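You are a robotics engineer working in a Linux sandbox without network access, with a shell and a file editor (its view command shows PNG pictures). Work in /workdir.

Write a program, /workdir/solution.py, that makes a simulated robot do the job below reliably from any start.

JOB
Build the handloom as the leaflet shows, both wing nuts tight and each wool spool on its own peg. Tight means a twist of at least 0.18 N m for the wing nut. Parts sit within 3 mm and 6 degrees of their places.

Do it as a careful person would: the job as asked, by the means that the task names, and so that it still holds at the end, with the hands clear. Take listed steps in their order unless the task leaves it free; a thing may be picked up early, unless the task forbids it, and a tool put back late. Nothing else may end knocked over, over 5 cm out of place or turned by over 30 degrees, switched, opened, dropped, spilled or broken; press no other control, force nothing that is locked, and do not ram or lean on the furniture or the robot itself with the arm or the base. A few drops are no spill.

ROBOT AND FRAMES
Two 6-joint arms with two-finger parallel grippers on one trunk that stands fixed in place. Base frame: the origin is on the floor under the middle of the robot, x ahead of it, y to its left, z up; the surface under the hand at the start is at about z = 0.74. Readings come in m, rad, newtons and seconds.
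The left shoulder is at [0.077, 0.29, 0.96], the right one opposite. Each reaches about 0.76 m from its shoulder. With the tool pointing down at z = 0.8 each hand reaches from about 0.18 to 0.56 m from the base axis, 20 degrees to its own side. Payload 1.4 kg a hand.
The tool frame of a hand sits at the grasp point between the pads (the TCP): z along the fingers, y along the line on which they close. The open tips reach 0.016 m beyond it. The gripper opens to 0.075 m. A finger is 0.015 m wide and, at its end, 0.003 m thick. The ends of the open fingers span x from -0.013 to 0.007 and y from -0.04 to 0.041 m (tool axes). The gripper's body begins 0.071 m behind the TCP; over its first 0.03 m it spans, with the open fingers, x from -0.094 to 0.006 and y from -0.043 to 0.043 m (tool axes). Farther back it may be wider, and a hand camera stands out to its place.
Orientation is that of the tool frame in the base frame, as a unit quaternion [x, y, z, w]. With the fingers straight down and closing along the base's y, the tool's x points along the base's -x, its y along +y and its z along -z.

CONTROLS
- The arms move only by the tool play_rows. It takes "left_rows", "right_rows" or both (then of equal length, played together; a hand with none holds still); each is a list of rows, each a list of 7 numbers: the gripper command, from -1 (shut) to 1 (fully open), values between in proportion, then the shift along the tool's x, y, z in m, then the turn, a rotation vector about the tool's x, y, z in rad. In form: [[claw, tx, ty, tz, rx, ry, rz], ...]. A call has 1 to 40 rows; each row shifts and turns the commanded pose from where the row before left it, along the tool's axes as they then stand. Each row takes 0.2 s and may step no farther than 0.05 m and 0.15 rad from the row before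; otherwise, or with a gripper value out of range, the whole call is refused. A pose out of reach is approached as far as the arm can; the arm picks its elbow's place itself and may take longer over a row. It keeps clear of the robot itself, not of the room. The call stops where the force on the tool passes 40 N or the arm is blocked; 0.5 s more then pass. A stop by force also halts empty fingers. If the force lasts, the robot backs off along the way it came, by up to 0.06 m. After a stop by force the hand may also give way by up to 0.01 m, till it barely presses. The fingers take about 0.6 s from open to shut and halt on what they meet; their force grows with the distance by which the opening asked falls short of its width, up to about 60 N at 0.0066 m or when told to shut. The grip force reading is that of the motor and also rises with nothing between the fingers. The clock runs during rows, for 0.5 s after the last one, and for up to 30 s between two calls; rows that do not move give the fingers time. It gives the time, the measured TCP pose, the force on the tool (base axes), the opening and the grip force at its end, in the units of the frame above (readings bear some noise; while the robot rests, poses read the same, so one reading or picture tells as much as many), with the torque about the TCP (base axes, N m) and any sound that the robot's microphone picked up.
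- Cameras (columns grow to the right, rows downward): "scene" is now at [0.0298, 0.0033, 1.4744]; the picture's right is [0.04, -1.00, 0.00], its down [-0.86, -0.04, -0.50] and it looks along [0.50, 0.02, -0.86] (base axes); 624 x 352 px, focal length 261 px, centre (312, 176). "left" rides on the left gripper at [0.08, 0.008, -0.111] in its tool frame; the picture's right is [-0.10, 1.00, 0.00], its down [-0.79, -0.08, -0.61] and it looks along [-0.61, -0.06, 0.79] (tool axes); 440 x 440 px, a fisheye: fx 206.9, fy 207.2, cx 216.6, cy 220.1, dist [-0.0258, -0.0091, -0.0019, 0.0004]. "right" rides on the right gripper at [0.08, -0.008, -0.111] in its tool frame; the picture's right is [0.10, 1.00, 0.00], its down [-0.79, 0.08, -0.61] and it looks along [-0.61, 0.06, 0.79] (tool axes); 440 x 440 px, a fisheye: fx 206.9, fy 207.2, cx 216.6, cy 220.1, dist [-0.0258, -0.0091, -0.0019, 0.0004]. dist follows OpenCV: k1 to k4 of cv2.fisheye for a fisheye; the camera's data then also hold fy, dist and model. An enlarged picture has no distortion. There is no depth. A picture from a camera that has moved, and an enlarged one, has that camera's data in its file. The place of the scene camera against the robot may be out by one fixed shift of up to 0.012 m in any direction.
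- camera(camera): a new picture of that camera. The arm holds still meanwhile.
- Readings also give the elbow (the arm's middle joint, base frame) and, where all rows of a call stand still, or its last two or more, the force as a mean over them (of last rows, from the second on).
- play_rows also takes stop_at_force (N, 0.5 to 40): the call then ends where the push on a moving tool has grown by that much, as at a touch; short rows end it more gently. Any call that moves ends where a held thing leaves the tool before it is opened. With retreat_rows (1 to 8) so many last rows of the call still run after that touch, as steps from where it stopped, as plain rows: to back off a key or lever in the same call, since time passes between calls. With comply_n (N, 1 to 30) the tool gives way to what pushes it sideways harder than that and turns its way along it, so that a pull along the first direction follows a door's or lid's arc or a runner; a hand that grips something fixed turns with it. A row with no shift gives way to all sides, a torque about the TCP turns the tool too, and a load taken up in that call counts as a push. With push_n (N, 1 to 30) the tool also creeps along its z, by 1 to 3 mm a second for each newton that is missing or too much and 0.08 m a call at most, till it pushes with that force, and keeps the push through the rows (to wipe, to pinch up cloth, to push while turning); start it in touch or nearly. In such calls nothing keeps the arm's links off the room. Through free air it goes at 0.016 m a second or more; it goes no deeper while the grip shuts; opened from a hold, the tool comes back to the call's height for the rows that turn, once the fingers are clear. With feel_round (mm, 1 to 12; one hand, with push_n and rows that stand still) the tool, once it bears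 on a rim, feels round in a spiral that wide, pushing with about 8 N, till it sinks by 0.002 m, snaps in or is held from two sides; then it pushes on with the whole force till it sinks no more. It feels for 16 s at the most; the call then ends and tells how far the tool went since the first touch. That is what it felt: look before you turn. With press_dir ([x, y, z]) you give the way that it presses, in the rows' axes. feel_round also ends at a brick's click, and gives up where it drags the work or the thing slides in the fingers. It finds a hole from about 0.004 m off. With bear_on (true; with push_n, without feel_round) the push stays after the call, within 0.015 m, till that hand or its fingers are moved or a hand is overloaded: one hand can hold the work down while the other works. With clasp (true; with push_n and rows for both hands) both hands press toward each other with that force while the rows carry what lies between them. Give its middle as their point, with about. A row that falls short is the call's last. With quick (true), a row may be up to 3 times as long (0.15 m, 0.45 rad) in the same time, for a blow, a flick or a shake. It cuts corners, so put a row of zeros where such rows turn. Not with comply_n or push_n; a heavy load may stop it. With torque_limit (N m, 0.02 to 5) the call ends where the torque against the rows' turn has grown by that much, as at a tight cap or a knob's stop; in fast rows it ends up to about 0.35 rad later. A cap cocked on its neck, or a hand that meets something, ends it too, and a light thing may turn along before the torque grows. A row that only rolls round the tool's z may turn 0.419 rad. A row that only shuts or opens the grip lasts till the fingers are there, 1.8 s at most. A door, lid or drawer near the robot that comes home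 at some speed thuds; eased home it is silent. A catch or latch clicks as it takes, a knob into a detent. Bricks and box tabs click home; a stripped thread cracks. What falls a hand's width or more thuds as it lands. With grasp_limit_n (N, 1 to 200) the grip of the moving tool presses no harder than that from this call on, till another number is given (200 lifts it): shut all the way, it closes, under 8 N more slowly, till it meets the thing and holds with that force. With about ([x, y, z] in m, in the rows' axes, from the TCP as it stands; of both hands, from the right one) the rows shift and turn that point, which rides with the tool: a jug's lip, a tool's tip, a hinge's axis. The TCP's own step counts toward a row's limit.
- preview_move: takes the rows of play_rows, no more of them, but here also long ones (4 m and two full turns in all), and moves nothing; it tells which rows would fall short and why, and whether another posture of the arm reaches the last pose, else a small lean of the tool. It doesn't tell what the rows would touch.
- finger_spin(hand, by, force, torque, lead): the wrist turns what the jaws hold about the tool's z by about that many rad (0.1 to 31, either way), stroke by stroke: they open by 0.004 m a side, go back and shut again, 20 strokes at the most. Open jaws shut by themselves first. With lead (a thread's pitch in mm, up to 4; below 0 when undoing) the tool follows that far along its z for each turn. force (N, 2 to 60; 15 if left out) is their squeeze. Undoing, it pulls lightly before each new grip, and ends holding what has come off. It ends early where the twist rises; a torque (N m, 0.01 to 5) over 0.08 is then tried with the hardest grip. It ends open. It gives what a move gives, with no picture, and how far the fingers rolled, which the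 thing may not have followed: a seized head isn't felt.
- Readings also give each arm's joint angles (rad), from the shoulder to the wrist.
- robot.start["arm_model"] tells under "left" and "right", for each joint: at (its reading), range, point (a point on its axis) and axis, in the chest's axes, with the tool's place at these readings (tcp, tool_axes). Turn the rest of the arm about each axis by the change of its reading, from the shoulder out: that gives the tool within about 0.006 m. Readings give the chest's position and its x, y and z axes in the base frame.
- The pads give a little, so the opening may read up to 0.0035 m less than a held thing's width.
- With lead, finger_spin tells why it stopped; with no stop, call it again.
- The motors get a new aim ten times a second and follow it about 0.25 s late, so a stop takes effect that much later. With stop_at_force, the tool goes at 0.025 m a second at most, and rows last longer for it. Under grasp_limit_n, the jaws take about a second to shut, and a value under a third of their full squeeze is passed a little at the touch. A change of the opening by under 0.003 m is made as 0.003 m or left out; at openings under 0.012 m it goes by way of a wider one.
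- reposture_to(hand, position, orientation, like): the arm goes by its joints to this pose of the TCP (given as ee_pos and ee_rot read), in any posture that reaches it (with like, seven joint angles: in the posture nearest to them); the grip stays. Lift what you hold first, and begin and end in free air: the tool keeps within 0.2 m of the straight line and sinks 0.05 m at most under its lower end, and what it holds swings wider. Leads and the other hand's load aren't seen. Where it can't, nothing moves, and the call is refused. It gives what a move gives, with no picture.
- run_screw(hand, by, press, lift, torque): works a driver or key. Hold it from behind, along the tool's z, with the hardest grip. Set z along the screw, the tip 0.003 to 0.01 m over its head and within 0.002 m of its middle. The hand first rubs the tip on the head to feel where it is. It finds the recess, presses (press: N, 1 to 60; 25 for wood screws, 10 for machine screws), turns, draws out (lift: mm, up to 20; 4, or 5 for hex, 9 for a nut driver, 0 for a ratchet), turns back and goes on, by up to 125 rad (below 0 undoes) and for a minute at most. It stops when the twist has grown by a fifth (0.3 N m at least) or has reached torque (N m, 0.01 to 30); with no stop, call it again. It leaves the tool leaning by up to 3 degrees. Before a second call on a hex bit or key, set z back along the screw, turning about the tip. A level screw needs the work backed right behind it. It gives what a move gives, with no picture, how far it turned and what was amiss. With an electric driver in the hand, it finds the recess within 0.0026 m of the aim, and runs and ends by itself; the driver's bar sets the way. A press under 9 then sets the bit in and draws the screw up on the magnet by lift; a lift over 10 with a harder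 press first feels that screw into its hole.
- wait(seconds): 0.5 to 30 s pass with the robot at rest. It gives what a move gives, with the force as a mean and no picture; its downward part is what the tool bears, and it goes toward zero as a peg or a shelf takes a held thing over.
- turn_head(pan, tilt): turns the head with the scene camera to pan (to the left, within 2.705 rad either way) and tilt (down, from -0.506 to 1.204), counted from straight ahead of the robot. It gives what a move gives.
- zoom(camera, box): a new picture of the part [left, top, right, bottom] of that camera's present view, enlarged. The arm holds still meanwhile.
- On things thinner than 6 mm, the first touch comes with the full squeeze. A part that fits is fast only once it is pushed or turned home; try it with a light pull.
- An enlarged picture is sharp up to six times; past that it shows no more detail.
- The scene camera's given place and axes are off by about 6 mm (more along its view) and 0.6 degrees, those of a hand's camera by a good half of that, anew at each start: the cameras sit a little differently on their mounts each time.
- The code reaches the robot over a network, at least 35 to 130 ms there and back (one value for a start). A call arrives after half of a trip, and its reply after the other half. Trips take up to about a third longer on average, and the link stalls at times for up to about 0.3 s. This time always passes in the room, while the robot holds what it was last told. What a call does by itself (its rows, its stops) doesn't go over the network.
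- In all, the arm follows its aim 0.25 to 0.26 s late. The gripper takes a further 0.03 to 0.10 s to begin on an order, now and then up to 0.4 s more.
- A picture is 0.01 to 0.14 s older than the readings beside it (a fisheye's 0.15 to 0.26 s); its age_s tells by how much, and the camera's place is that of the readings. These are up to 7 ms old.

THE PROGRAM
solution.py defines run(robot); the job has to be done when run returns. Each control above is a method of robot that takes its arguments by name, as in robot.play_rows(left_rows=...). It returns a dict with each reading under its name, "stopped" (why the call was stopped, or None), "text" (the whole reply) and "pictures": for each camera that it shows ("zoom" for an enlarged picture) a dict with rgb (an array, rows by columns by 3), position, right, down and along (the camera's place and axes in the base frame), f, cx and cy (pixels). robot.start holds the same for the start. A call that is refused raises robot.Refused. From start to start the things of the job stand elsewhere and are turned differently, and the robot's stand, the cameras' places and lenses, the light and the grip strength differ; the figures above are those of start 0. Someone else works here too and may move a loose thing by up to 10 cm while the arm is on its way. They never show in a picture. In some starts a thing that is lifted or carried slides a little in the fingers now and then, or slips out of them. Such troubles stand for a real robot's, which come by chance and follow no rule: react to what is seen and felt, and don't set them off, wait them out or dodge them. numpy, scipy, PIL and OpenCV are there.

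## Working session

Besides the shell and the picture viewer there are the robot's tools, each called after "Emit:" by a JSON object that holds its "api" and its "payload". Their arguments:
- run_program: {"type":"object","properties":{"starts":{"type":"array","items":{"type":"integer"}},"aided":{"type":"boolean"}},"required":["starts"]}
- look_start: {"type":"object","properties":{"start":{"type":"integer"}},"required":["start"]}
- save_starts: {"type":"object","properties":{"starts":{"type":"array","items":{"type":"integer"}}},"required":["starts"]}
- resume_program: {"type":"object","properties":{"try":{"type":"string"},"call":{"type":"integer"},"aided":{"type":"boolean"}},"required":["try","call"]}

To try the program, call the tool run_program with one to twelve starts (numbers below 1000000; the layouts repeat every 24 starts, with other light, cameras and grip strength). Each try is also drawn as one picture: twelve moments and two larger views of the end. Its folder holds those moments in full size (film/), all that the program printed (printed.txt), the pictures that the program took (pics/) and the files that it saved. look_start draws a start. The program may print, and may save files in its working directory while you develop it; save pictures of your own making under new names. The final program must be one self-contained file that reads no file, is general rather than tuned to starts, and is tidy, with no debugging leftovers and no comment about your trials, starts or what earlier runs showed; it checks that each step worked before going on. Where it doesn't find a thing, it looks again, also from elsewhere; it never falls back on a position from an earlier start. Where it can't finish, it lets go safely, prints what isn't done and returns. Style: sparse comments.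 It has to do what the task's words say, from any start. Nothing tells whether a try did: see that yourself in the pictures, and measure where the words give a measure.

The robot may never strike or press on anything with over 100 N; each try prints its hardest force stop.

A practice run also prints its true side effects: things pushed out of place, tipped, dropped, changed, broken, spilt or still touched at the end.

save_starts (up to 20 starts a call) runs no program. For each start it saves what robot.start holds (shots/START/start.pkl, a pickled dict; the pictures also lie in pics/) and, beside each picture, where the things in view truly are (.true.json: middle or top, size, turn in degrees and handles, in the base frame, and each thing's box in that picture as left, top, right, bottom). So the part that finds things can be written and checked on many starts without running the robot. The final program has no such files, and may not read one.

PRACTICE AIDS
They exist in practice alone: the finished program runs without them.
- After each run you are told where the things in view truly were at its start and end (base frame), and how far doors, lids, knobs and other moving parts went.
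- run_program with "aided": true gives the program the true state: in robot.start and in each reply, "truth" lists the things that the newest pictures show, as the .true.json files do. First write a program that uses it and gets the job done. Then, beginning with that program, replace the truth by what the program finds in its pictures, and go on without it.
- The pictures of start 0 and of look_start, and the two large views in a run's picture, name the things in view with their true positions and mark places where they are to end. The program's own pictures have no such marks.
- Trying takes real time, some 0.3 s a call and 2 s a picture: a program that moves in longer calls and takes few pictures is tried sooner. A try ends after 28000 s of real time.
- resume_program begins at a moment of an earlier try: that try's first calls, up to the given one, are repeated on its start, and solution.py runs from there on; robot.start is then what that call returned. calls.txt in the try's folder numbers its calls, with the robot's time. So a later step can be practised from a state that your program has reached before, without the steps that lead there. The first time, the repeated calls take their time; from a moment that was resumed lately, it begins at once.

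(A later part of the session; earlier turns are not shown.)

```bash
cd /workdir; cat src/i_job.py
```

```text
# ---------------------------------------------------------------- taking and setting parts

NUDGES = np.array([(0, 0, 0), (0, 0, 0), (1, 0, 0), (-1, 0, 0), (0, 1, 0), (0, -1, 0)]) * MM
LIFT, DETOUR = 0.04, 6.0


class Handler(Cell):
    def costs(self, arm, part, grasps, places, height):
        return rate(arm, grasps, places, height, self.obstacles(part))

    def fitting(self, arm, part, grasps, slot):
        """Costs and ways out, by seat and grasp, of fitting a part; a pinch on a thin edge is too weak for that."""
        cost, way = self.costs(arm, part, grasps.squared(), self.base.T @ slot.seats, slot.top)
        return np.where(grasps.width < THIN, np.inf, cost), way

    def rests(self, part, lay):
        """Poses on the tray or beside it, well clear of everything, where a part can be set down for a new grasp."""
        spots = patch([0, 0, 0], 0.12, 0.48, 0.04)
        spots[:, 2] = (FLOOR - TABLE) * (abs(spots[:, 1]) < 0.37)
        spots, others = apply(self.tray.T, spots), [n for n in self.marks + self.parts if n is not part]
        room = np.min([n.shape.distance(apply(inv(n.T), spots + 0.007 * EZ)) for n in others], 0)
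        sides = [], []
        for spot in spots[np.argsort(np.hypot(*(spots - self.base.p)[:, :2].T) - 4 * np.minimum(room, 0.08))]:
            found = sides[int(spot[1] > self.base.p[1])]
            if len(found) < 100:
                places = pose(spot) @ yaws(12) @ lay.T
                spare = clearances([(part.shape, places, 0.015 * lay.falls)], others, 0.02).min((1, 2))
                found += list(places[spare > 0.008])
        return np.reshape(sides[0] + sides[1], (-1, 4, 4))

    def handiest(self, arm, grasps, cost, T):
        """The few cheapest grasps that keep the hand off the table when the part lies on it in the pose T."""
        tools = pose((0.5, 0, TABLE)) @ T @ grasps.T
        rows = np.flatnonzero(np.isfinite(cost) & (tools[:, 2, 2] < -0.2) & (abs(tools[:, 2, 1]) < 0.75))
        if len(rows):
            spare = clearances(arm.hand_pieces(tools[rows], grasps.gap[rows]), [self.table], 0.002).min((1, 2))
            rows = rows[spare > 1.2 * MM]
        return rows[np.argsort(cost[rows])[:8]]

    def onward(self, part, slot, lay):
        """The places where a part can be laid so, and the cost of taking it on from each to its slot."""
        places, grasps = self.rests(part, lay), part.kind.grasps if lay.upright else part.kind.rescue
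        total = np.full(len(places), np.inf)
        for arm in self.arms if len(places) else ():
            put = self.fitting(arm, part, grasps, slot)[0].min(0) + grasps.cost
            best = self.handiest(arm, grasps, put, lay.T @ lay.fall)
            for turn in yaws(2 if lay.falls and len(part.kind.same) > 1 else 1) if len(best) else ():
                take = self.costs(arm, part, grasps.only(best), places @ lay.fall @ turn, LIFT)[0]
                total = np.minimum(total, (take + put[best]).min(1))
        return places, np.minimum(total, 4 * DETOUR)

    def plan(self, slot, parts):
        """The best way to take one of some parts, in a grasp that can fit it or else set it down; or None."""
        kind, plans, takes, onward = slot.kind, [(np.inf, None)], [], {}

        def best():
            return min(plans, key=lambda plan: plan[0])

        def add(put, arm, part, grasps, take, way):
            turn, i = np.unravel_index((take + put).argmin(), take.shape)
            plans.append((take[turn, i] + put[i], (arm, part, kind.same[turn], grasps.only(i), way[turn, i])))

        for grasps, part, arm in itertools.product(kind.families + [kind.rescue], parts, self.arms):
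            suited = grasps and part.fallen() == (grasps is kind.rescue)
            if suited and (grasps is kind.grasps or best()[0] > grasps.cost.min() + 2):
                take, way = self.costs(arm, part, grasps, part.T @ kind.same, LIFT)
                take = take + grasps.cost + self.rng.uniform(0, min(slot.setbacks, 3), take.shape)
                rows = np.flatnonzero(np.isfinite(take.min(0)))
                if len(rows):
                    takes.append((arm, part, grasps.only(rows), take[:, rows], way[:, rows]))
                    add(self.fitting(arm, part, grasps.only(rows), slot)[0].min(0), *takes[-1])
        for lay in kind.lays:
            for arm, part, grasps, take, way in takes:
                rows = self.handiest(arm, grasps.squared(), take.min(0), lay.T)
                if len(rows) and best()[0] > take[:, rows].min() + DETOUR:
                    places, then = onward[part, lay] = onward.get((part, lay)) or self.onward(part, slot, lay)
                    if len(places):
                        put = self.costs(arm, part, grasps.only(rows).squared(), places, LIFT)[0] + then[:, None]
                        add(put.min(0) + DETOUR - 2, arm, part, grasps.only(rows), take[:, rows], way[:, rows])
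            if best()[1]:
                break
        self.cost = best()[0]  # dev
        return best()[1]

    def slot_for(self, part):
        return next(slot for slot in self.slots if slot.suits(part) and not slot.part)

    def clear_way(self, slot, parts):
        """A plan to take up the thing that keeps the hands from some parts."""
        near = sorted(self.loose(), key=lambda other: min(norm(other.p - part.p) for part in parts))
        for other in [other for other in near if other not in parts][:4]:
            self.parts.remove(other)
            freed = self.plan(slot, parts)
            self.parts.append(other)
            if freed:
                return self.plan(self.slot_for(other), [other])

    def fetch(self, slot):
        """Take up a part for a slot; one that is on its way into it is not drawn out again."""
        parts = list(filter(slot.suits, self.parts))
        offsets = [self.offset(part, self.nearest_seat(part, slot), slot.keys) for part in parts]
        begun = [part for part, (side, above) in zip(parts, offsets)
                 if side < 0.012 and -0.012 < above < slot.gates[-1, 0] - 2.5 * MM]
        plan = self.plan(slot, begun or parts) or self.clear_way(slot, begun or parts)
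        if not plan:
            raise Setback("no way to bring the %s" % slot.name)
        arm, part, turn, grasp, way = plan
        part.T = part.T @ turn
        self.note("plan", slot.name, arm.side, "%.1f" % self.cost, part.name, part.p, apply(grasp.T, PAD), grasp.T[:3, 2], "skew %.0f" % (norm(between(grasp.T, grasp.square)[3:]) / DEG), way)
        self.take(arm, part, grasp, way)
        if part in begun:
            arm.bound = slot
        else:
            arm.glide(raised(arm.tool.T, LIFT), 0.004)
            self.look(arm, [part.corners()])

    def steer(self, arm, where, back, keys, close, look):
        """Approach and look till the key points, which ride with the tool, are where they would be at where()."""
        held_up = 0
        for allowance in np.array([0, 0, 0, 1, 2, 3, 3]) * MM:
            arm.approach(where(), back)
            look()
            miss = apply(where(), keys()) - apply(arm.tool.T, keys())
            self.note("  steer", miss[np.linalg.norm(miss, axis=1).argmax()])
            held_up = held_up + 1 if miss[:, 2].max() < -3.5 * MM else 0
            if held_up > 2:
                break
            if np.linalg.norm(miss * [1, 1, 0.35], axis=1).max() < close + allowance:
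                return
        raise Setback("the %s hand does not come to its place" % arm.side)

    def take(self, arm, part, grasp, way):
        def at(distance):
            return backed(part.T @ grasp.T, way, distance)

        def look():
            self.look(arm, [apply(at(0), box(-20, 20, -30, 30, 0, 20) * MM)], part)
            if self.stale:
                raise Setback("something has been moved")
            if clearances(arm.hand_pieces(at(0)[None], grasp.gap)[:2], self.obstacles(part), MM).min() < -1.5 * MM:
                raise Setback("no room for the fingers at the %s" % part.name)

        self.travel(arm, at(BACK_OFF), grasp.gap)
        look()
        back = (at(0.014) - at(0))[:3, 3]
        self.steer(arm, lambda: at(0.022), back, lambda: [PAD], 2.5 * MM, look)
        self.steer(arm, lambda: at(0), back, lambda: [PAD], 1.3 * MM, look)
        arm.jaws(0, rows=3, grasp_limit_n=25 if part.kind.name == "spool" or grasp.width < THIN else 200)
        self.note("gap", arm.gap, grasp.width)
        if not max(0.75 * grasp.width - 2 * MM, EMPTY) < arm.gap < 1.1 * grasp.width + 4 * MM:
            raise Setback("the %s is not in the fingers" % part.name)
        part.ride(arm.tool)
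        slid = pose(-PAD) @ part.local @ grasp.T @ pose(PAD)
        squared = pose(slid[:3, 3] * [1, 0, 1] + PAD, rot(rotvec(slid[:3, :3]) * EY))
        part.local = squared @ pose(-PAD) @ inv(grasp.square)
        arm.held, arm.anchor, arm.width, arm.source, part.points = part, part.local, grasp.width, arm.tool.T, 100

    def lower(self, arm, seat, slot=None):
        """Bring the held part straight down to a pose in the base's frame, lining it up at each of a slot's gates."""
        part, keys = arm.held, slot.keys if slot else arm.held.shape.middle[None]

        def at(height, nudge=NUDGES[0]):
            return pose(nudge + height * EZ) @ self.base.T @ seat @ inv(part.local)

        def look():
            spots = apply(part.T, keys)
            spots = spots if np.ptp(spots, axis=0).max() > 0.1 else spots.mean(0)[None]
            self.look(arm, [p + box(-15, 15, -15, 15, -15, 20) * MM for p in spots])
            if slot and part.doubted:
                raise Setback("the %s has shifted in the fingers" % part.name)
            return self.offset(part, seat, keys)[1]

        if not arm.bound:
            self.travel(arm, at(slot.top if slot else 0.03))
        above = look()
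        for height, close in slot.gates if slot and not arm.bound else ():
            for nudge in NUDGES * min(part.refusals, 2):
                self.steer(arm, lambda: at(height + 0.004, nudge), 0.014 * EZ, lambda: apply(part.local, keys),
                           close, look)
                arm.glide(at(max(height - 0.007, -0.003), nudge), 0.002)
                above = look()
                self.note("gate", height, above)
                if above < max(height - 2.5 * MM, 1.5 * MM):
                    break
            else:
                raise Setback("the %s does not go on" % part.name)
        arm.bound, stalls = slot, 0
        sliding, extra = slot and part.kind.name == "rod", 0.0
        while stalls < 3 and above > (3.5 if sliding else 1.2) * MM:
            if stalls and above > 6 * MM:
                arm.glide(at(above + 3 * MM), 0.003)
            arm.glide(at(above - 0.03 if above > 0.04 else -0.003 - 0.005 * stalls), 0.003)
            before, above = above, look()
            self.note("down", above)
            stalls += above > before - 0.012 or above < 0.01
            if before - 0.7 * MM < above < 4 * MM:
                break
        for turn in range(4 if sliding else 0):
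            miss = (seat - inv(self.base.T) @ part.T)[1, 3]
            self.note("slide", miss)
            if abs(miss) < 0.8 * MM:
                break
            extra += 0.6 * np.clip(miss, -3 * MM, 3 * MM) * (turn > 0)
            arm.glide(at(1.5 * MM, extra * self.base.T[:3, 1]), 0.003)
            look()

    def let_go(self, arm):
        """Open the fingers; a part that was going into a slot counts as fitted till it is checked."""
        part, slot, arm.held, arm.bound = arm.held, arm.bound, None, None
        part.ride(None)
        part.doubted = bool(slot)
        if slot:
            self.seat(part, slot)
        arm.unclamp(arm.gap + SPARE + 2 * MM)

    def in_hand(self, arm):
        return Grasps(arm.held.shape, inv(arm.held.local)[None], np.array([arm.width]), np.zeros(1))

    def put_back(self, arm):
        """Let the held part go just over where it was taken, and leave it to be found anew."""
        part = arm.held
        self.travel(arm, raised(arm.source, LIFT))
        arm.glide(raised(arm.source, 4 * MM), 0.003)
        self.let_go(arm)
        self.lose(part)

    def set_down(self, arm):
        """Leave the held part on the tray, as nearly upright as this grasp allows, to be taken in a better one."""
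        part, grasp = arm.held, self.in_hand(arm)
        for lay in part.kind.lays:
            handy = len(self.handiest(arm, grasp, grasp.cost, lay.T))
            places, onward = self.onward(part, self.slot_for(part), lay) if handy else ((), ())
            if len(places):
                cost, way = self.costs(arm, part, grasp, places, LIFT)
                if np.isfinite(cost.min()):
                    break
        else:
            self.put_back(arm)
            raise Setback("no place to set the %s down" % part.name)
        best = (cost[:, 0] + onward).argmin()
        self.note("set down", places[best, :3, 3], "tip %.0f cost %.1f %.1f" % (tilt_of(lay.T) / DEG, cost[best, 0], onward[best]))
        self.lower(arm, inv(self.base.T) @ places[best])
        self.let_go(arm)
        part.T, part.refusals = moved(places[best], between(places[best], part.T) * [1, 1, 0, 0, 0, 1]) @ lay.fall, 0
        arm.glide(backed(arm.tool.T, way[best, 0], BACK_OFF), 0.006)
        self.look(arm, [part.corners()], part)

    def deliver(self, arm, slot):
        """Fit the held part, or set it down if this grasp does not serve."""
        part = arm.held
        cost, way = (x[:, 0] for x in self.fitting(arm, part, self.in_hand(arm), slot))
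        turns = np.cumprod([np.roll(cost, k) < 3 for k in range(1, 9)], 0).sum(0) * (slot.kind.name == "nut")
        best = (cost - 0.3 * turns).argmin()
        self.note("deliver", "%.1f" % cost[best], turns[best])
        if not arm.bound and (cost[best] > 2 * DETOUR or part.refusals > 2):
            return self.set_down(arm)
        part.refusals += 1
        if arm.bound:
            turns[best] = 0
        self.lower(arm, self.nearest_seat(part, slot) if arm.bound else slot.seats[best], slot)
        if turns[best]:
            self.swing(arm, part, arm.tool.T, np.arange(1, 3 * turns[best] + 1) * 5 * DEG, 3 * MM)
        self.let_go(arm)
        arm.glide(backed(arm.tool.T, way[best], BACK_OFF), 0.006)
        if part.kind.name != "rod":  # which this hand sees end on
            self.inspect(arm, part)

    def swing(self, arm, nut, start, angles, press):
        """Turn the tool clockwise about a nut's axis, through angles from a pose."""
        arm.follow(arm.postures(raised(turned(EZ, -angles, nut.p) @ start, -press)))

    def inspect(self, arm, part, wary=False):
        """Check that a fitted part is in its seat; one that is not counts as loose again, or as lost."""
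        seat, slot, part.doubted = part.local, part.slot, False
        try:
            self.look(arm, [part.corners()], part, spread(1, 1, 1.5, 3), wary)
        except Missing:
            self.lose(part)
            raise
        off, z = between(seat, part.local), part.local[2, 3]
        if part.kind.name == "nut":
            off[2] = z - np.clip(z, NUT_SEAT, slot.seats[0, 2, 3])
        self.note("inspect", off[:3], (off[3:] / DEG).round(1).tolist(), "%.2f %d" % (part.match, part.points))
        if norm(off[:3] / slot.slack) > 1 or norm(off[3:5]) > 5.5 * DEG:
            part.ride(None)
            part.slot = slot.part = None
            raise Setback("the %s is not in its seat" % slot.name)
        part.local = pose(np.r_[seat[:2, 3], z], yaw=yaw_of(part.local)) if part.kind.name == "nut" else seat

    def verify(self, slot):
        """Have a hand's camera tell whether a slot holds its part."""
        part = slot.part
        if part is None:
            part = Part(slot.kind, self.base.T @ slot.seats[0])
            if slot.kind.name == "spool":
                part.name, part.colour = slot.name, np.array(WOOL[slot.name.split()[0]])
        for arm in self.arms[::1 if part.middle()[1] > 0 else -1]:
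            for T in self.lookouts(arm, part.middle(), 0.22, part)[:1]:
                self.travel(arm, T)
                if slot.part is None:
                    self.parts.append(part)
                    self.seat(part, slot)
                return self.inspect(arm, part)
        raise Setback("no camera can be brought to the %s" % slot.name)
```

```bash
cd /workdir; cat src/h_cell.py src/f_parts.py
```

```text
# ---------------------------------------------------------------- the workplace, as the robot sees it

class Cell(Scene):
    def __init__(self, robot):
        super().__init__()
        self.robot, self.head, self.overview, self.stale = robot, None, None, True
        self.rng = np.random.default_rng(0)
        self.arms = [Arm(robot, side) for side in ("left", "right")]
        self.room = [Node("stand", np.eye(4), STAND), self.table, self.floor, self.leaflet]

    def other(self, arm):
        return self.arms[arm is self.arms[0]]

    def obstacles(self, *but):
        return [n for n in self.room + self.marks + self.parts if n not in but]

    def hands(self):
        return [arm.held for arm in self.arms if arm.held] + self.arms[0].body + self.arms[1].body

    def blockers(self):
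        return self.marks + self.parts + self.arms[0].body + self.arms[1].body

    def enlarged(self, frame):
        return View(self.robot.zoom(camera="scene", box=frame)["pictures"]["zoom"], self.head)

    def survey(self):
        """With both arms out of the way, go over the table with the head's camera."""
        for arm in self.arms:
            self.park(arm)
        picture = self.robot.camera(camera="scene")["pictures"]["scene"]
        self.head = self.head or Node("head", camera_pose(picture))
        self.overview = View(picture, self.head)
        tiles = [self.enlarged([left, top, left + 208, top + 117]) for left in (0, 208, 416) for top in (70, 187)]
        view = overhead([self.overview] + tiles, np.array([0.13, -0.78]), np.array([0.9, 0.72]))
        self.update(view, self.hands())
        self.stale = False
        return view  # dev

    def watch(self, part):
        """A view of the loom and a part from the head, in which the base is followed if it has been shoved."""
        P = apply(self.base.T, box(-75, 75, -135, 135, 0, 200) * MM)
        uv = self.overview.project(np.vstack([P, part.corners()]) if part else P)
        frame = np.clip([uv.min(0) - 6, uv.max(0) + 6], 0, self.overview.size)
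        view = self.enlarged(frame.astype(int).ravel().tolist())
        self.locate(view, self.base, patch(self.base.p, 0.04, 0.04, 0.004), 42, 3, self.hands() + [self.tray])
        return view

    def calibrate(self, arm):
        """Find how the camera sits on the hand, from its view of the fingers."""
        basis = np.diag(spread(2.5, 2.5, 0.4, 0.4))
        for gap in (0.06, 0.016):
            arm.jaws(gap, rows=4)
            views = arm.pictures(np.vstack([apply(n.T, n.shape.corners[:16]) for n in arm.tips]))
            if gap > 0.05:
                steps = grid(span(7, 0.7), span(7, 0.7), span(9, 3), [0], [0], [0]) @ freedom(arm.eye.T, arm.eye, 1).T
                arm.eye.T = moved(arm.eye.T, steps[sweep(views[0], arm.tips, arm.eye, steps, arm.body[:4], 1).argmax()])
            cov = fit(views, arm.tips, {arm.eye: basis}, arm.body[:4], (4, 3, 2, 1.5))[arm.eye]
            basis = np.linalg.cholesky(4 * cov)

    def aim_hand(self, arm, view, things, doubt):
        """Turn the hand's pose about its camera till the things are near where the view shows them."""
        blur = (norm(doubt[3:]) + norm(doubt[:3]) / 0.25) / DEG
        for wide in (min(2 * blur, 9) * (blur > 1), 9):
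            tries = grid([0], [0], [0], span(wide, 0.4), span(wide, 0.4), span(0.7 * wide, 1.5))
            steps = tries @ freedom(arm.eye.T, arm.eye, 1).T
            best = steps[sweep(view, things, arm.tool, steps, self.blockers(), 2, arm.eye.p).argmax()]
            arm.tool.T = turned(best[3:], 1, arm.eye.p) @ arm.tool.T
            fit([view], things, {arm.tool: doubt}, self.blockers(), (5, 3), {n: MM for n in things})
            if agreement(things) > 0.5:
                break
            arm.update(arm.q)

    def look(self, arm, foci=(), target=None, leeway=None, wary=False):
        """Fix the hand's pose against the things in view, along with that of the loose parts, a target and a held part.

        The head's camera helps with a long part off the table, and when wary of a shoved base.
        """
        views, part = arm.pictures(*foci), arm.held or target
        rod = part and part.kind.name == "rod"
        long = rod or (part and part.parent and part.shape.radius > 0.11)
        if long or wary:
            views.append(self.watch(part if long else None))
        things = [n for n in self.marks + self.parts if n is not arm.held]
        loom = [n for n in things if self.base in n.chain()]
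        before, anchor = {n: n.local for n in self.marks + self.parts + [self.head]}, arm.anchor
        arm.forget()
        free = {part: part.leeway() for part in self.loose()}
        free.update({arm.tool: arm.doubt(arm.q), self.head: spread(1.5, 1.5, 0.15, 0.15),
                     self.base: spread(2.5, 0.05, 0.05, 1.5) if wary else spread(0.5, 0.05, 0.05, 0.3)})
        if leeway is not None:
            free[target] = leeway
        self.aim_hand(arm, views[0], things, free[arm.tool])
        trust = {n: 0.5 * MM for n in things if n not in free}
        for thorough in (False, True):
            if arm.held:
                free[arm.held] = self.regrip(arm, views, thorough)
            if target:
                self.pick_out(target, views, thorough)
            cov = fit(views, self.marks + self.parts, free, self.blockers(), (4, 3, 2, 1.5), trust)
            if not (part and part.points > 25 and part.match < 0.7):
                break
        if rod:
            align_ends(views, part, before[part], self.blockers())
            arm.anchor = arm.held and part.local
        again = not wary and self.base.points > 40 and agreement(loom) < 0.6
        fair = agreement(things) > 0.4 and not again
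        self.note("   loom %.2f" % agreement(loom), "again" * bool(again))
        for node in before:
            if not fair or (node in free and node.match < (0.45 if node in (part, self.base) else 0.7)):
                node.local = before[node]
        if fair:
            arm.learn(arm.q, arm.tool.T, cov[arm.tool])
        arm.update(arm.q)
        amiss = part and part.points > 25 and part.match < (0.45 if part.parent else 0.62)
        if amiss or not fair:
            arm.anchor = anchor
        if again:
            return self.look(arm, foci, target, leeway, True)
        if not fair:
            raise Setback("the %s camera does not show what it should" % arm.side)
        if self.base.points > 60 and self.base.match < 0.3:
            raise Setback("the base is not where it was")
        for other in self.loose():
            if other.points > 40 and other.match < 0.3 and norm(other.p - arm.tool.p) < 0.25 and other.alarms < 2:
                self.stale, other.alarms = True, other.alarms + 1
        if arm.held:
            arm.held.doubted = amiss
        elif amiss:
            if not target.slot:
                self.rule_out(target)
                self.search_round(arm, views, target.p)
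            raise Missing("the %s is not where it was" % target.name)
        return views

    def pick_out(self, part, views, thorough):
        """Find a nut's heading on its stud; if need be, a part that hangs above its seat or lies a little off."""
        blockers = self.blockers()
        if part.slot and part.kind.name == "nut":
            tries = grid([0], [0], span(1 + 8 * thorough, 1), [0], [0], [0])
            hunt(views, part, part.T @ yaws(30)[:15], np.eye(4), tries, blockers)
        elif part.slot and thorough:
            poses = raised(part.T, np.arange(0, part.slot.top, 0.01))
            hunt(views, part, poses, np.eye(4), grid([0], [0], span(5, 1), [0], [0], [0]), blockers)
        elif thorough:
            poses = turned(EZ, span(12, 4) * DEG, part.p) @ part.T
            hunt(views, part, poses, np.eye(4), grid(span(24, 1.2), span(24, 1.2), [0], [0], [0], [0]), blockers, 0.002)

    def regrip(self, arm, views, thorough):
        """Find whether the held part has slid or swung between the pads; gives its remaining freedom."""
        part, pads = arm.held, arm.tool.T @ pose(PAD)
        part.local = arm.anchor
        reach = np.linalg.norm(part.corners() - pads[:3, 3], axis=1).max()
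        slide, swing = (12, 40) if thorough else (3, 10 * (reach > 0.2))
        poses = turned(pads[:3, 1], span(swing, 10) * DEG, pads[:3, 3]) @ part.T
        tries = grid(span(slide, 1), [0], span(slide, 1), [0], span(6, min(0.05 / reach, 1.4)), [0])
        hunt(views, part, poses, pads, tries, self.blockers(), 0.4 / np.clip(part.points, 5, 100))
        arm.anchor = part.local
        return freedom(pads, part, [0.8, 0.5, 0.8, 0.7, 1.5, 0.7])

    def withdraw(self, arm, gap=None):
        path = way_out(arm, arm.q, self.obstacles(arm.held), gap)
        if len(path) > 1:
            arm.follow(path[1:])

    def travel(self, arm, T, gap=None):
        """Take the tool to T by a free way, slowly where things are near, and with a new gap if one is given."""
        self.park(self.other(arm))
        self.withdraw(arm, gap)
        if gap:
            arm.jaws(gap)
        obstacles = self.obstacles(arm.held) + self.other(arm).body
        way_in = way_out(arm, arm.postures(T[None])[0], obstacles)[::-1]
        way = route(arm, way_in[0], obstacles)
        Q = np.array([arm.q] + [q for a, b in zip(way, way[1:]) for q in arm.steps(a, b, 0.03)])
        near = clearance(arm, Q, obstacles) < 0.024
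        path = [q for a, b, slow in zip(Q, Q[1:], near[:-1] | near[1:]) for q in np.linspace(a, b, 2 + 2 * slow)[1:]]
        arm.lag, arm.parked = (arm.lag + np.outer([-1, 1], FRICTION)) / 2, False
        arm.follow(path + way_in[1:])

    def park(self, arm):
        if not arm.parked:
            self.travel(arm, arm.tool_at(arm.joints(arm.home)[0]))
            arm.go_home()

    def tour(self, arm):
        """Learn the arm's errors from a few places high over the tray."""
        self.calibrate(arm)
        for x, y, z, yaw, lean in ((0.30, 0.3, 1.03, -10, 5), (0.40, 0.12, 1.06, -50, 25), (0.36, 0.30, 1.01, -70, 20)):
            T = pose((x, self.base.p[1] + y * arm.out, z)) @ grip((0, 0, 0), yaw * arm.out, lean)
            if arm.solve(T)[1] > 0:
                self.travel(arm, T)
                self.look(arm, wary=True)
        arm.toured = True

    def lookouts(self, arm, target, distance, *see_through):
        """Free tool poses from which the hand's camera has a clear view of a point, the squarest and steepest first."""
        R = np.array([grip((0, 0, 0), *turn) for turn in sorted(grid(span(150, 15), np.arange(-10, 66, 15)), key=norm)])
        sight = R[:, :3, :3] @ [-0.3, 0, 0.95]
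        T = pose(target - distance * sight - R[:, :3, :3] @ arm.eye.local[:3, 3], R[:, :3, :3])
        Q, room = arm.solve(T)
        keep = np.flatnonzero(room > 0.15)
        if len(keep):
            keep = keep[clearance(arm, Q[keep], self.obstacles()) > 0.02]
        for node in self.obstacles(*see_through):
            here = apply(inv(node.T), target)
            if node.shape.distance(here[None]) > 0:
                keep = keep[~node.shape.hides(here, apply(inv(node.T), target - distance * sight[keep]))]
        return T[keep]

    def search_round(self, arm, views, spot):
        view = overhead([v for v in views if v.eye is arm.eye], spot[:2] - 0.16, spot[:2] + 0.16)
        self.find_missing(view, arm.body[:4])

    def scout(self, wanted):
        """Go over the table with the hands' cameras till wanted() finds something."""
        for x, y in itertools.product((0.22, 0.05, -0.12), (-0.3, 0.3, -0.1, 0.1)):
            spot, arm = apply(self.tray.T, [x, y, 0.04]), self.arms[y < 0]
            for T in self.lookouts(arm, spot, 0.28)[:1]:
                self.travel(arm, T)
                self.search_round(arm, self.look(arm, [patch(spot, 0.12, 0.12, 0.12)]), spot)
            if wanted():
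                return


# ---------------------------------------------------------------- stances, grasps and places of the parts

LEANS = np.arange(-20, 66, 7.5)
STEEP = LEANS[LEANS < 45]  # at greater leans the camera sees a long part end on
WOOL = {"red": (0.60, 0.19, 0.21), "blue": (0.16, 0.27, 0.57), "cream": (0.33, 0.34, 0.33),
        "orange": (0.53, 0.31, 0.16)}
# Places on the tray's racks: x, y, z and heading.
RACKS = {"post": [(49, -200, 7, 0), (121, -200, 7, 0)], "lower beam": [(123, 0, 13.7, 0)],
         "top beam": [(53, 0, 13.7, 0)], "rod": [(0, -319.5, 21, 90)]}
PITCH, NUT_SEAT = 1.25 * MM, 191.8 * MM
CREEP = 1.3  # mm allowed for the loose rod's creeping to the left while the first nut is turned


def grip(point, yaw, lean):
    """The tool's pose with its pads at a point (mm), headed and leaned by so many degrees."""
    return pose(np.array(point) * MM, yaw=yaw * DEG) @ turned(EY, -lean * DEG) @ DOWN @ pose(-PAD)


def deep(z, lean):
    """The pads' height at which leaning fingertips reach as far down as upright ones with the pads at z."""
    return z + 2.4 * abs(np.sin(2 * lean * DEG))


class Stance:
    """A way to lie: rolled about the part's z, then tipped over. One that is tipped only a little falls upright."""

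    def __init__(self, shape, roll, tip, full=360, step=15):
        R = rot(EX * tip * DEG) @ rot(EZ * roll * DEG)
        self.T = pose(-np.r_[(R @ shape.middle)[:2], (shape.corners @ R[2]).min()], R)
        self.headings = turned(EZ, np.arange(0, full, step) * DEG) @ self.T
        self.upright, self.falls = tip < 50, 0 < tip < 50
        self.fall = inv(self.T) @ Stance(shape, roll, 0).T if self.falls else np.eye(4)


class Kind:
    """A sort of part: its symmetry about z, its stances, its grasps, and pinches for when it has fallen over."""

    def __init__(self, name, count, order, stances, grasps, pinches=(), tipping=0):
        self.name, self.count, self.shape, self.racks = name, count, SHAPES[name], RACKS.get(name, [])
        self.grasps = self.table([(grip(point, yaw, lean), width, cost) for point, yaw, lean, width, cost in grasps])
        thin = self.grasps.only(self.grasps.width < 1.5 * THIN)
        self.families = [self.grasps] + [self.grasps.askew(tip * DEG, 0) for tip in (6, 12, 18, 24)]
        if len(thin.T):
            self.families += [thin.askew(tip * DEG, twist * DEG) for tip in (0, 12) for twist in (20, 35, 50)]
        on_edge = turned(EY, ("beam" in name) * np.pi / 2, self.shape.middle)
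        rows = [(on_edge @ grip(point, yaw, lean) @ pose(-back * MM * EZ), width, back)
                for point, yaw, width in pinches for lean in span(175, 5) for back in (0, 1.5, 3, 4.5, 6)]
        self.rescue = self.table(rows) if rows else None
        self.same = yaws(order)
        if name == "rod":
            self.same = (turned(EY, span(45, 15) * DEG)[:, None] @ self.same).reshape(-1, 4, 4)
        if name == "spool" or "beam" in name:
            self.same = np.vstack([self.same, turned(EY, np.pi, self.shape.middle) @ self.same])
        self.stances = [Stance(self.shape, *stance) for stance in stances]
        sides = [roll for roll, tip, *_ in stances if tip == 90 and roll % 90 == 0]
        self.lays = self.stances[:1] + [Stance(self.shape, roll, tip) for tip in (tipping, 90) for roll in sides]

    def table(self, rows):
        T, width, cost = (np.array(column) for column in zip(*rows))
        return Grasps(self.shape, T, width * MM, cost)


BEAM_STANCES = [(0, 0, 180, 3), (-90, 90, 180, 3)]
KINDS = {kind.name: kind for kind in (
    Kind("post", 2, 4, [(-90, 90, 360, 4), (0, 0, 90, 15), (-90, 101, 360, 4), (-90, 79, 360, 4)],
         [((0, 0, 150), 0, a, 15.7, abs(a - 25) / 100) for a in np.arange(-20, 81, 10)],
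         [((0, 0, 150), 0, 15.7), ((0, 0, 120), 0, 15.7), ((0, 0, 85), 0, 21)]),
    Kind("lower beam", 1, 2, BEAM_STANCES, [((0, -118, 14), 90, a, 34, (a - 45) / 10) for a in (48, 50, 52)]
         + [((0, y, deep(9, a)), 90, a, 34, (y / 90) ** 2) for y in range(-90, 91, 30) for a in STEEP],
         [((0, y, 18), 90, 21.7) for y in (-50, 0, 50)], 47),
    Kind("top beam", 1, 2, BEAM_STANCES,
         [((0, y, deep(z, a)), 90, a, 34, (y / 90) ** 2 + (z > 6))
          for y in range(-75, 76, 25) for z in (6, 8.5) for a in STEEP],
         [((0, y, 15), 90, 15.8) for y in (-50, 0, 50)], 47),
    Kind("rod", 1, 2, [(0, 0, 180, 1.5)], [((0, y, deep(z, a)), 90, a, 14, (y / 70) ** 2 + max(a, 0) / 40 + (z > 0))
                                           for y in range(-60, 61, 20) for z in (-1, 2.5) for a in STEEP]),
    Kind("spool", 4, 24, [(0, 0, 1, 1), (-90, 90, 180, 10), (0, 62)],
         [((0, 0, z), 0, a, 37, abs(z - 30) / 40) for z in (28, 36) for a in LEANS], [((0, 0, 28), 0, 37)], 12),
    Kind("bracket", 2, 1, [(0, 0), (0, 90), (180, 90), (-90, 90), (-90, 172.4)],
         [((0, 0, deep(8, a)), yaw, a, 32, 0) for yaw in (0, 180) for a in LEANS]
         + [((-46.5, 0, deep(z, a)), yaw, a, 16, z / 10) for z in (10, 13) for yaw in (0, 180) for a in LEANS]
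         + [((-17, 0, deep(9, a)), yaw, a, 66, 1) for yaw in (90, -90) for a in LEANS]
         + [((-46.6, 0, deep(15, a)), yaw, a, 6.7, 3) for yaw in (90, -90) for a in LEANS],
         [((0, 0, 8), yaw, 32) for yaw in (0, 180)] + [((-46.5, 0, 10), yaw, 16) for yaw in (0, 180)]
         + [((-17, 0, 9), yaw, 66) for yaw in (90, -90)], 35),
    Kind("nut", 2, 2, [(0, 0, 180, 18), (0, 127), (0, 90), (-18, 90), (18, 90)],
         [((0, 0, deep(7.8, a)), 0, a, 17, 0) for a in LEANS] + [((0, 0, 13.5), 90, a, 41, 1) for a in LEANS]
         + [((x, 0, 16), 0, a, 3.6, 2.5) for x in (-16, 16) for a in LEANS],
         [((0, 0, 14), yaw, 40) for yaw in (90, 72, 108)], 30))}


class Part(Node):
    def __init__(self, kind, T):
        super().__init__(kind.name, T, kind.shape)
        self.kind, self.slot, self.colour = kind, None, None
        self.refusals, self.alarms, self.doubted, self.tight = 0, 0, False, False
        self.idle_twists = {"left": [0.08], "right": [0.08]}

    def corners(self):
        return apply(self.T, self.shape.corners)

    def middle(self):
        return apply(self.T, self.shape.middle)

    def fallen(self):
        return self.kind.rescue is not None and tilt_of(self.T) > 45 * DEG

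    def leeway(self):
        """How freely a loose part may be moved to fit a picture."""
        return spread(2, 1.5, 3, 3) if tilt_of(self.T) > DEG and self.kind.name != "rod" else spread(2, 0.1, 0.1, 3)


class Slot:
    """A part's place on the base, the heights above it at which it threads on, and the points that must line up."""

    def __init__(self, name, kind, place, gates, keys=((0, 0, 0),)):
        self.name, self.kind, self.part, self.setbacks = name, KINDS[kind], None, 0
        turns = yaws(24) if kind == "nut" else self.kind.same
        self.seats = pose(np.array(place) * MM) @ turns[turns[:, 2, 2] > 0]
        self.gates, self.keys = np.array(gates) * MM, np.array(keys) * MM
        self.top = self.gates[0, 0] + 0.018
        self.slack = np.array([2.7, 1.4 if kind == "rod" else 2.7, 2.7]) * MM

    def suits(self, part):
        return part.kind is self.kind and part.slot is None and part.name in (self.kind.name, self.name)

    def done(self):
        return self.part is not None and not self.part.doubted and (self.part.tight or self.kind.name != "nut")


def leaflet_steps():
    sides = (("right", -100), ("left", 100))
    ends = ((0, -100, 0), (0, 100, 0))
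    corners = ((-8, -8, 0), (8, 8, 0))
    return ([Slot(side + " post", "post", (40, y, 6.5), [(19.5, 0.9)], corners) for side, y in sides[::-1]]
            + [Slot("lower beam", "lower beam", (40, 0, 41.3), [(163, 2.5), (134, 2), (70, 1.1)], ends)]
            + [Slot(side + " bracket", "bracket", (40, y, 111), [(93.5, 2), (64, 0.9)], corners) for side, y in sides]
            + [Slot("heddle rod", "rod", (4.3, -CREEP, 124.4), [(13, 1.1)], ends)]
            + [Slot("top beam", "top beam", (40, 0, 175.6), [(29, 1.1)], ends)]
            + [Slot(side + " wing nut", "nut", (40, y, 200), [(4.5, 0.7)]) for side, y in sides[::-1]]
            + [Slot(colour + " spool", "spool", (-46.1, y, 25.7), [(30, 1.1)]) for colour, y in zip(WOOL, PEGS[::-1])])
```

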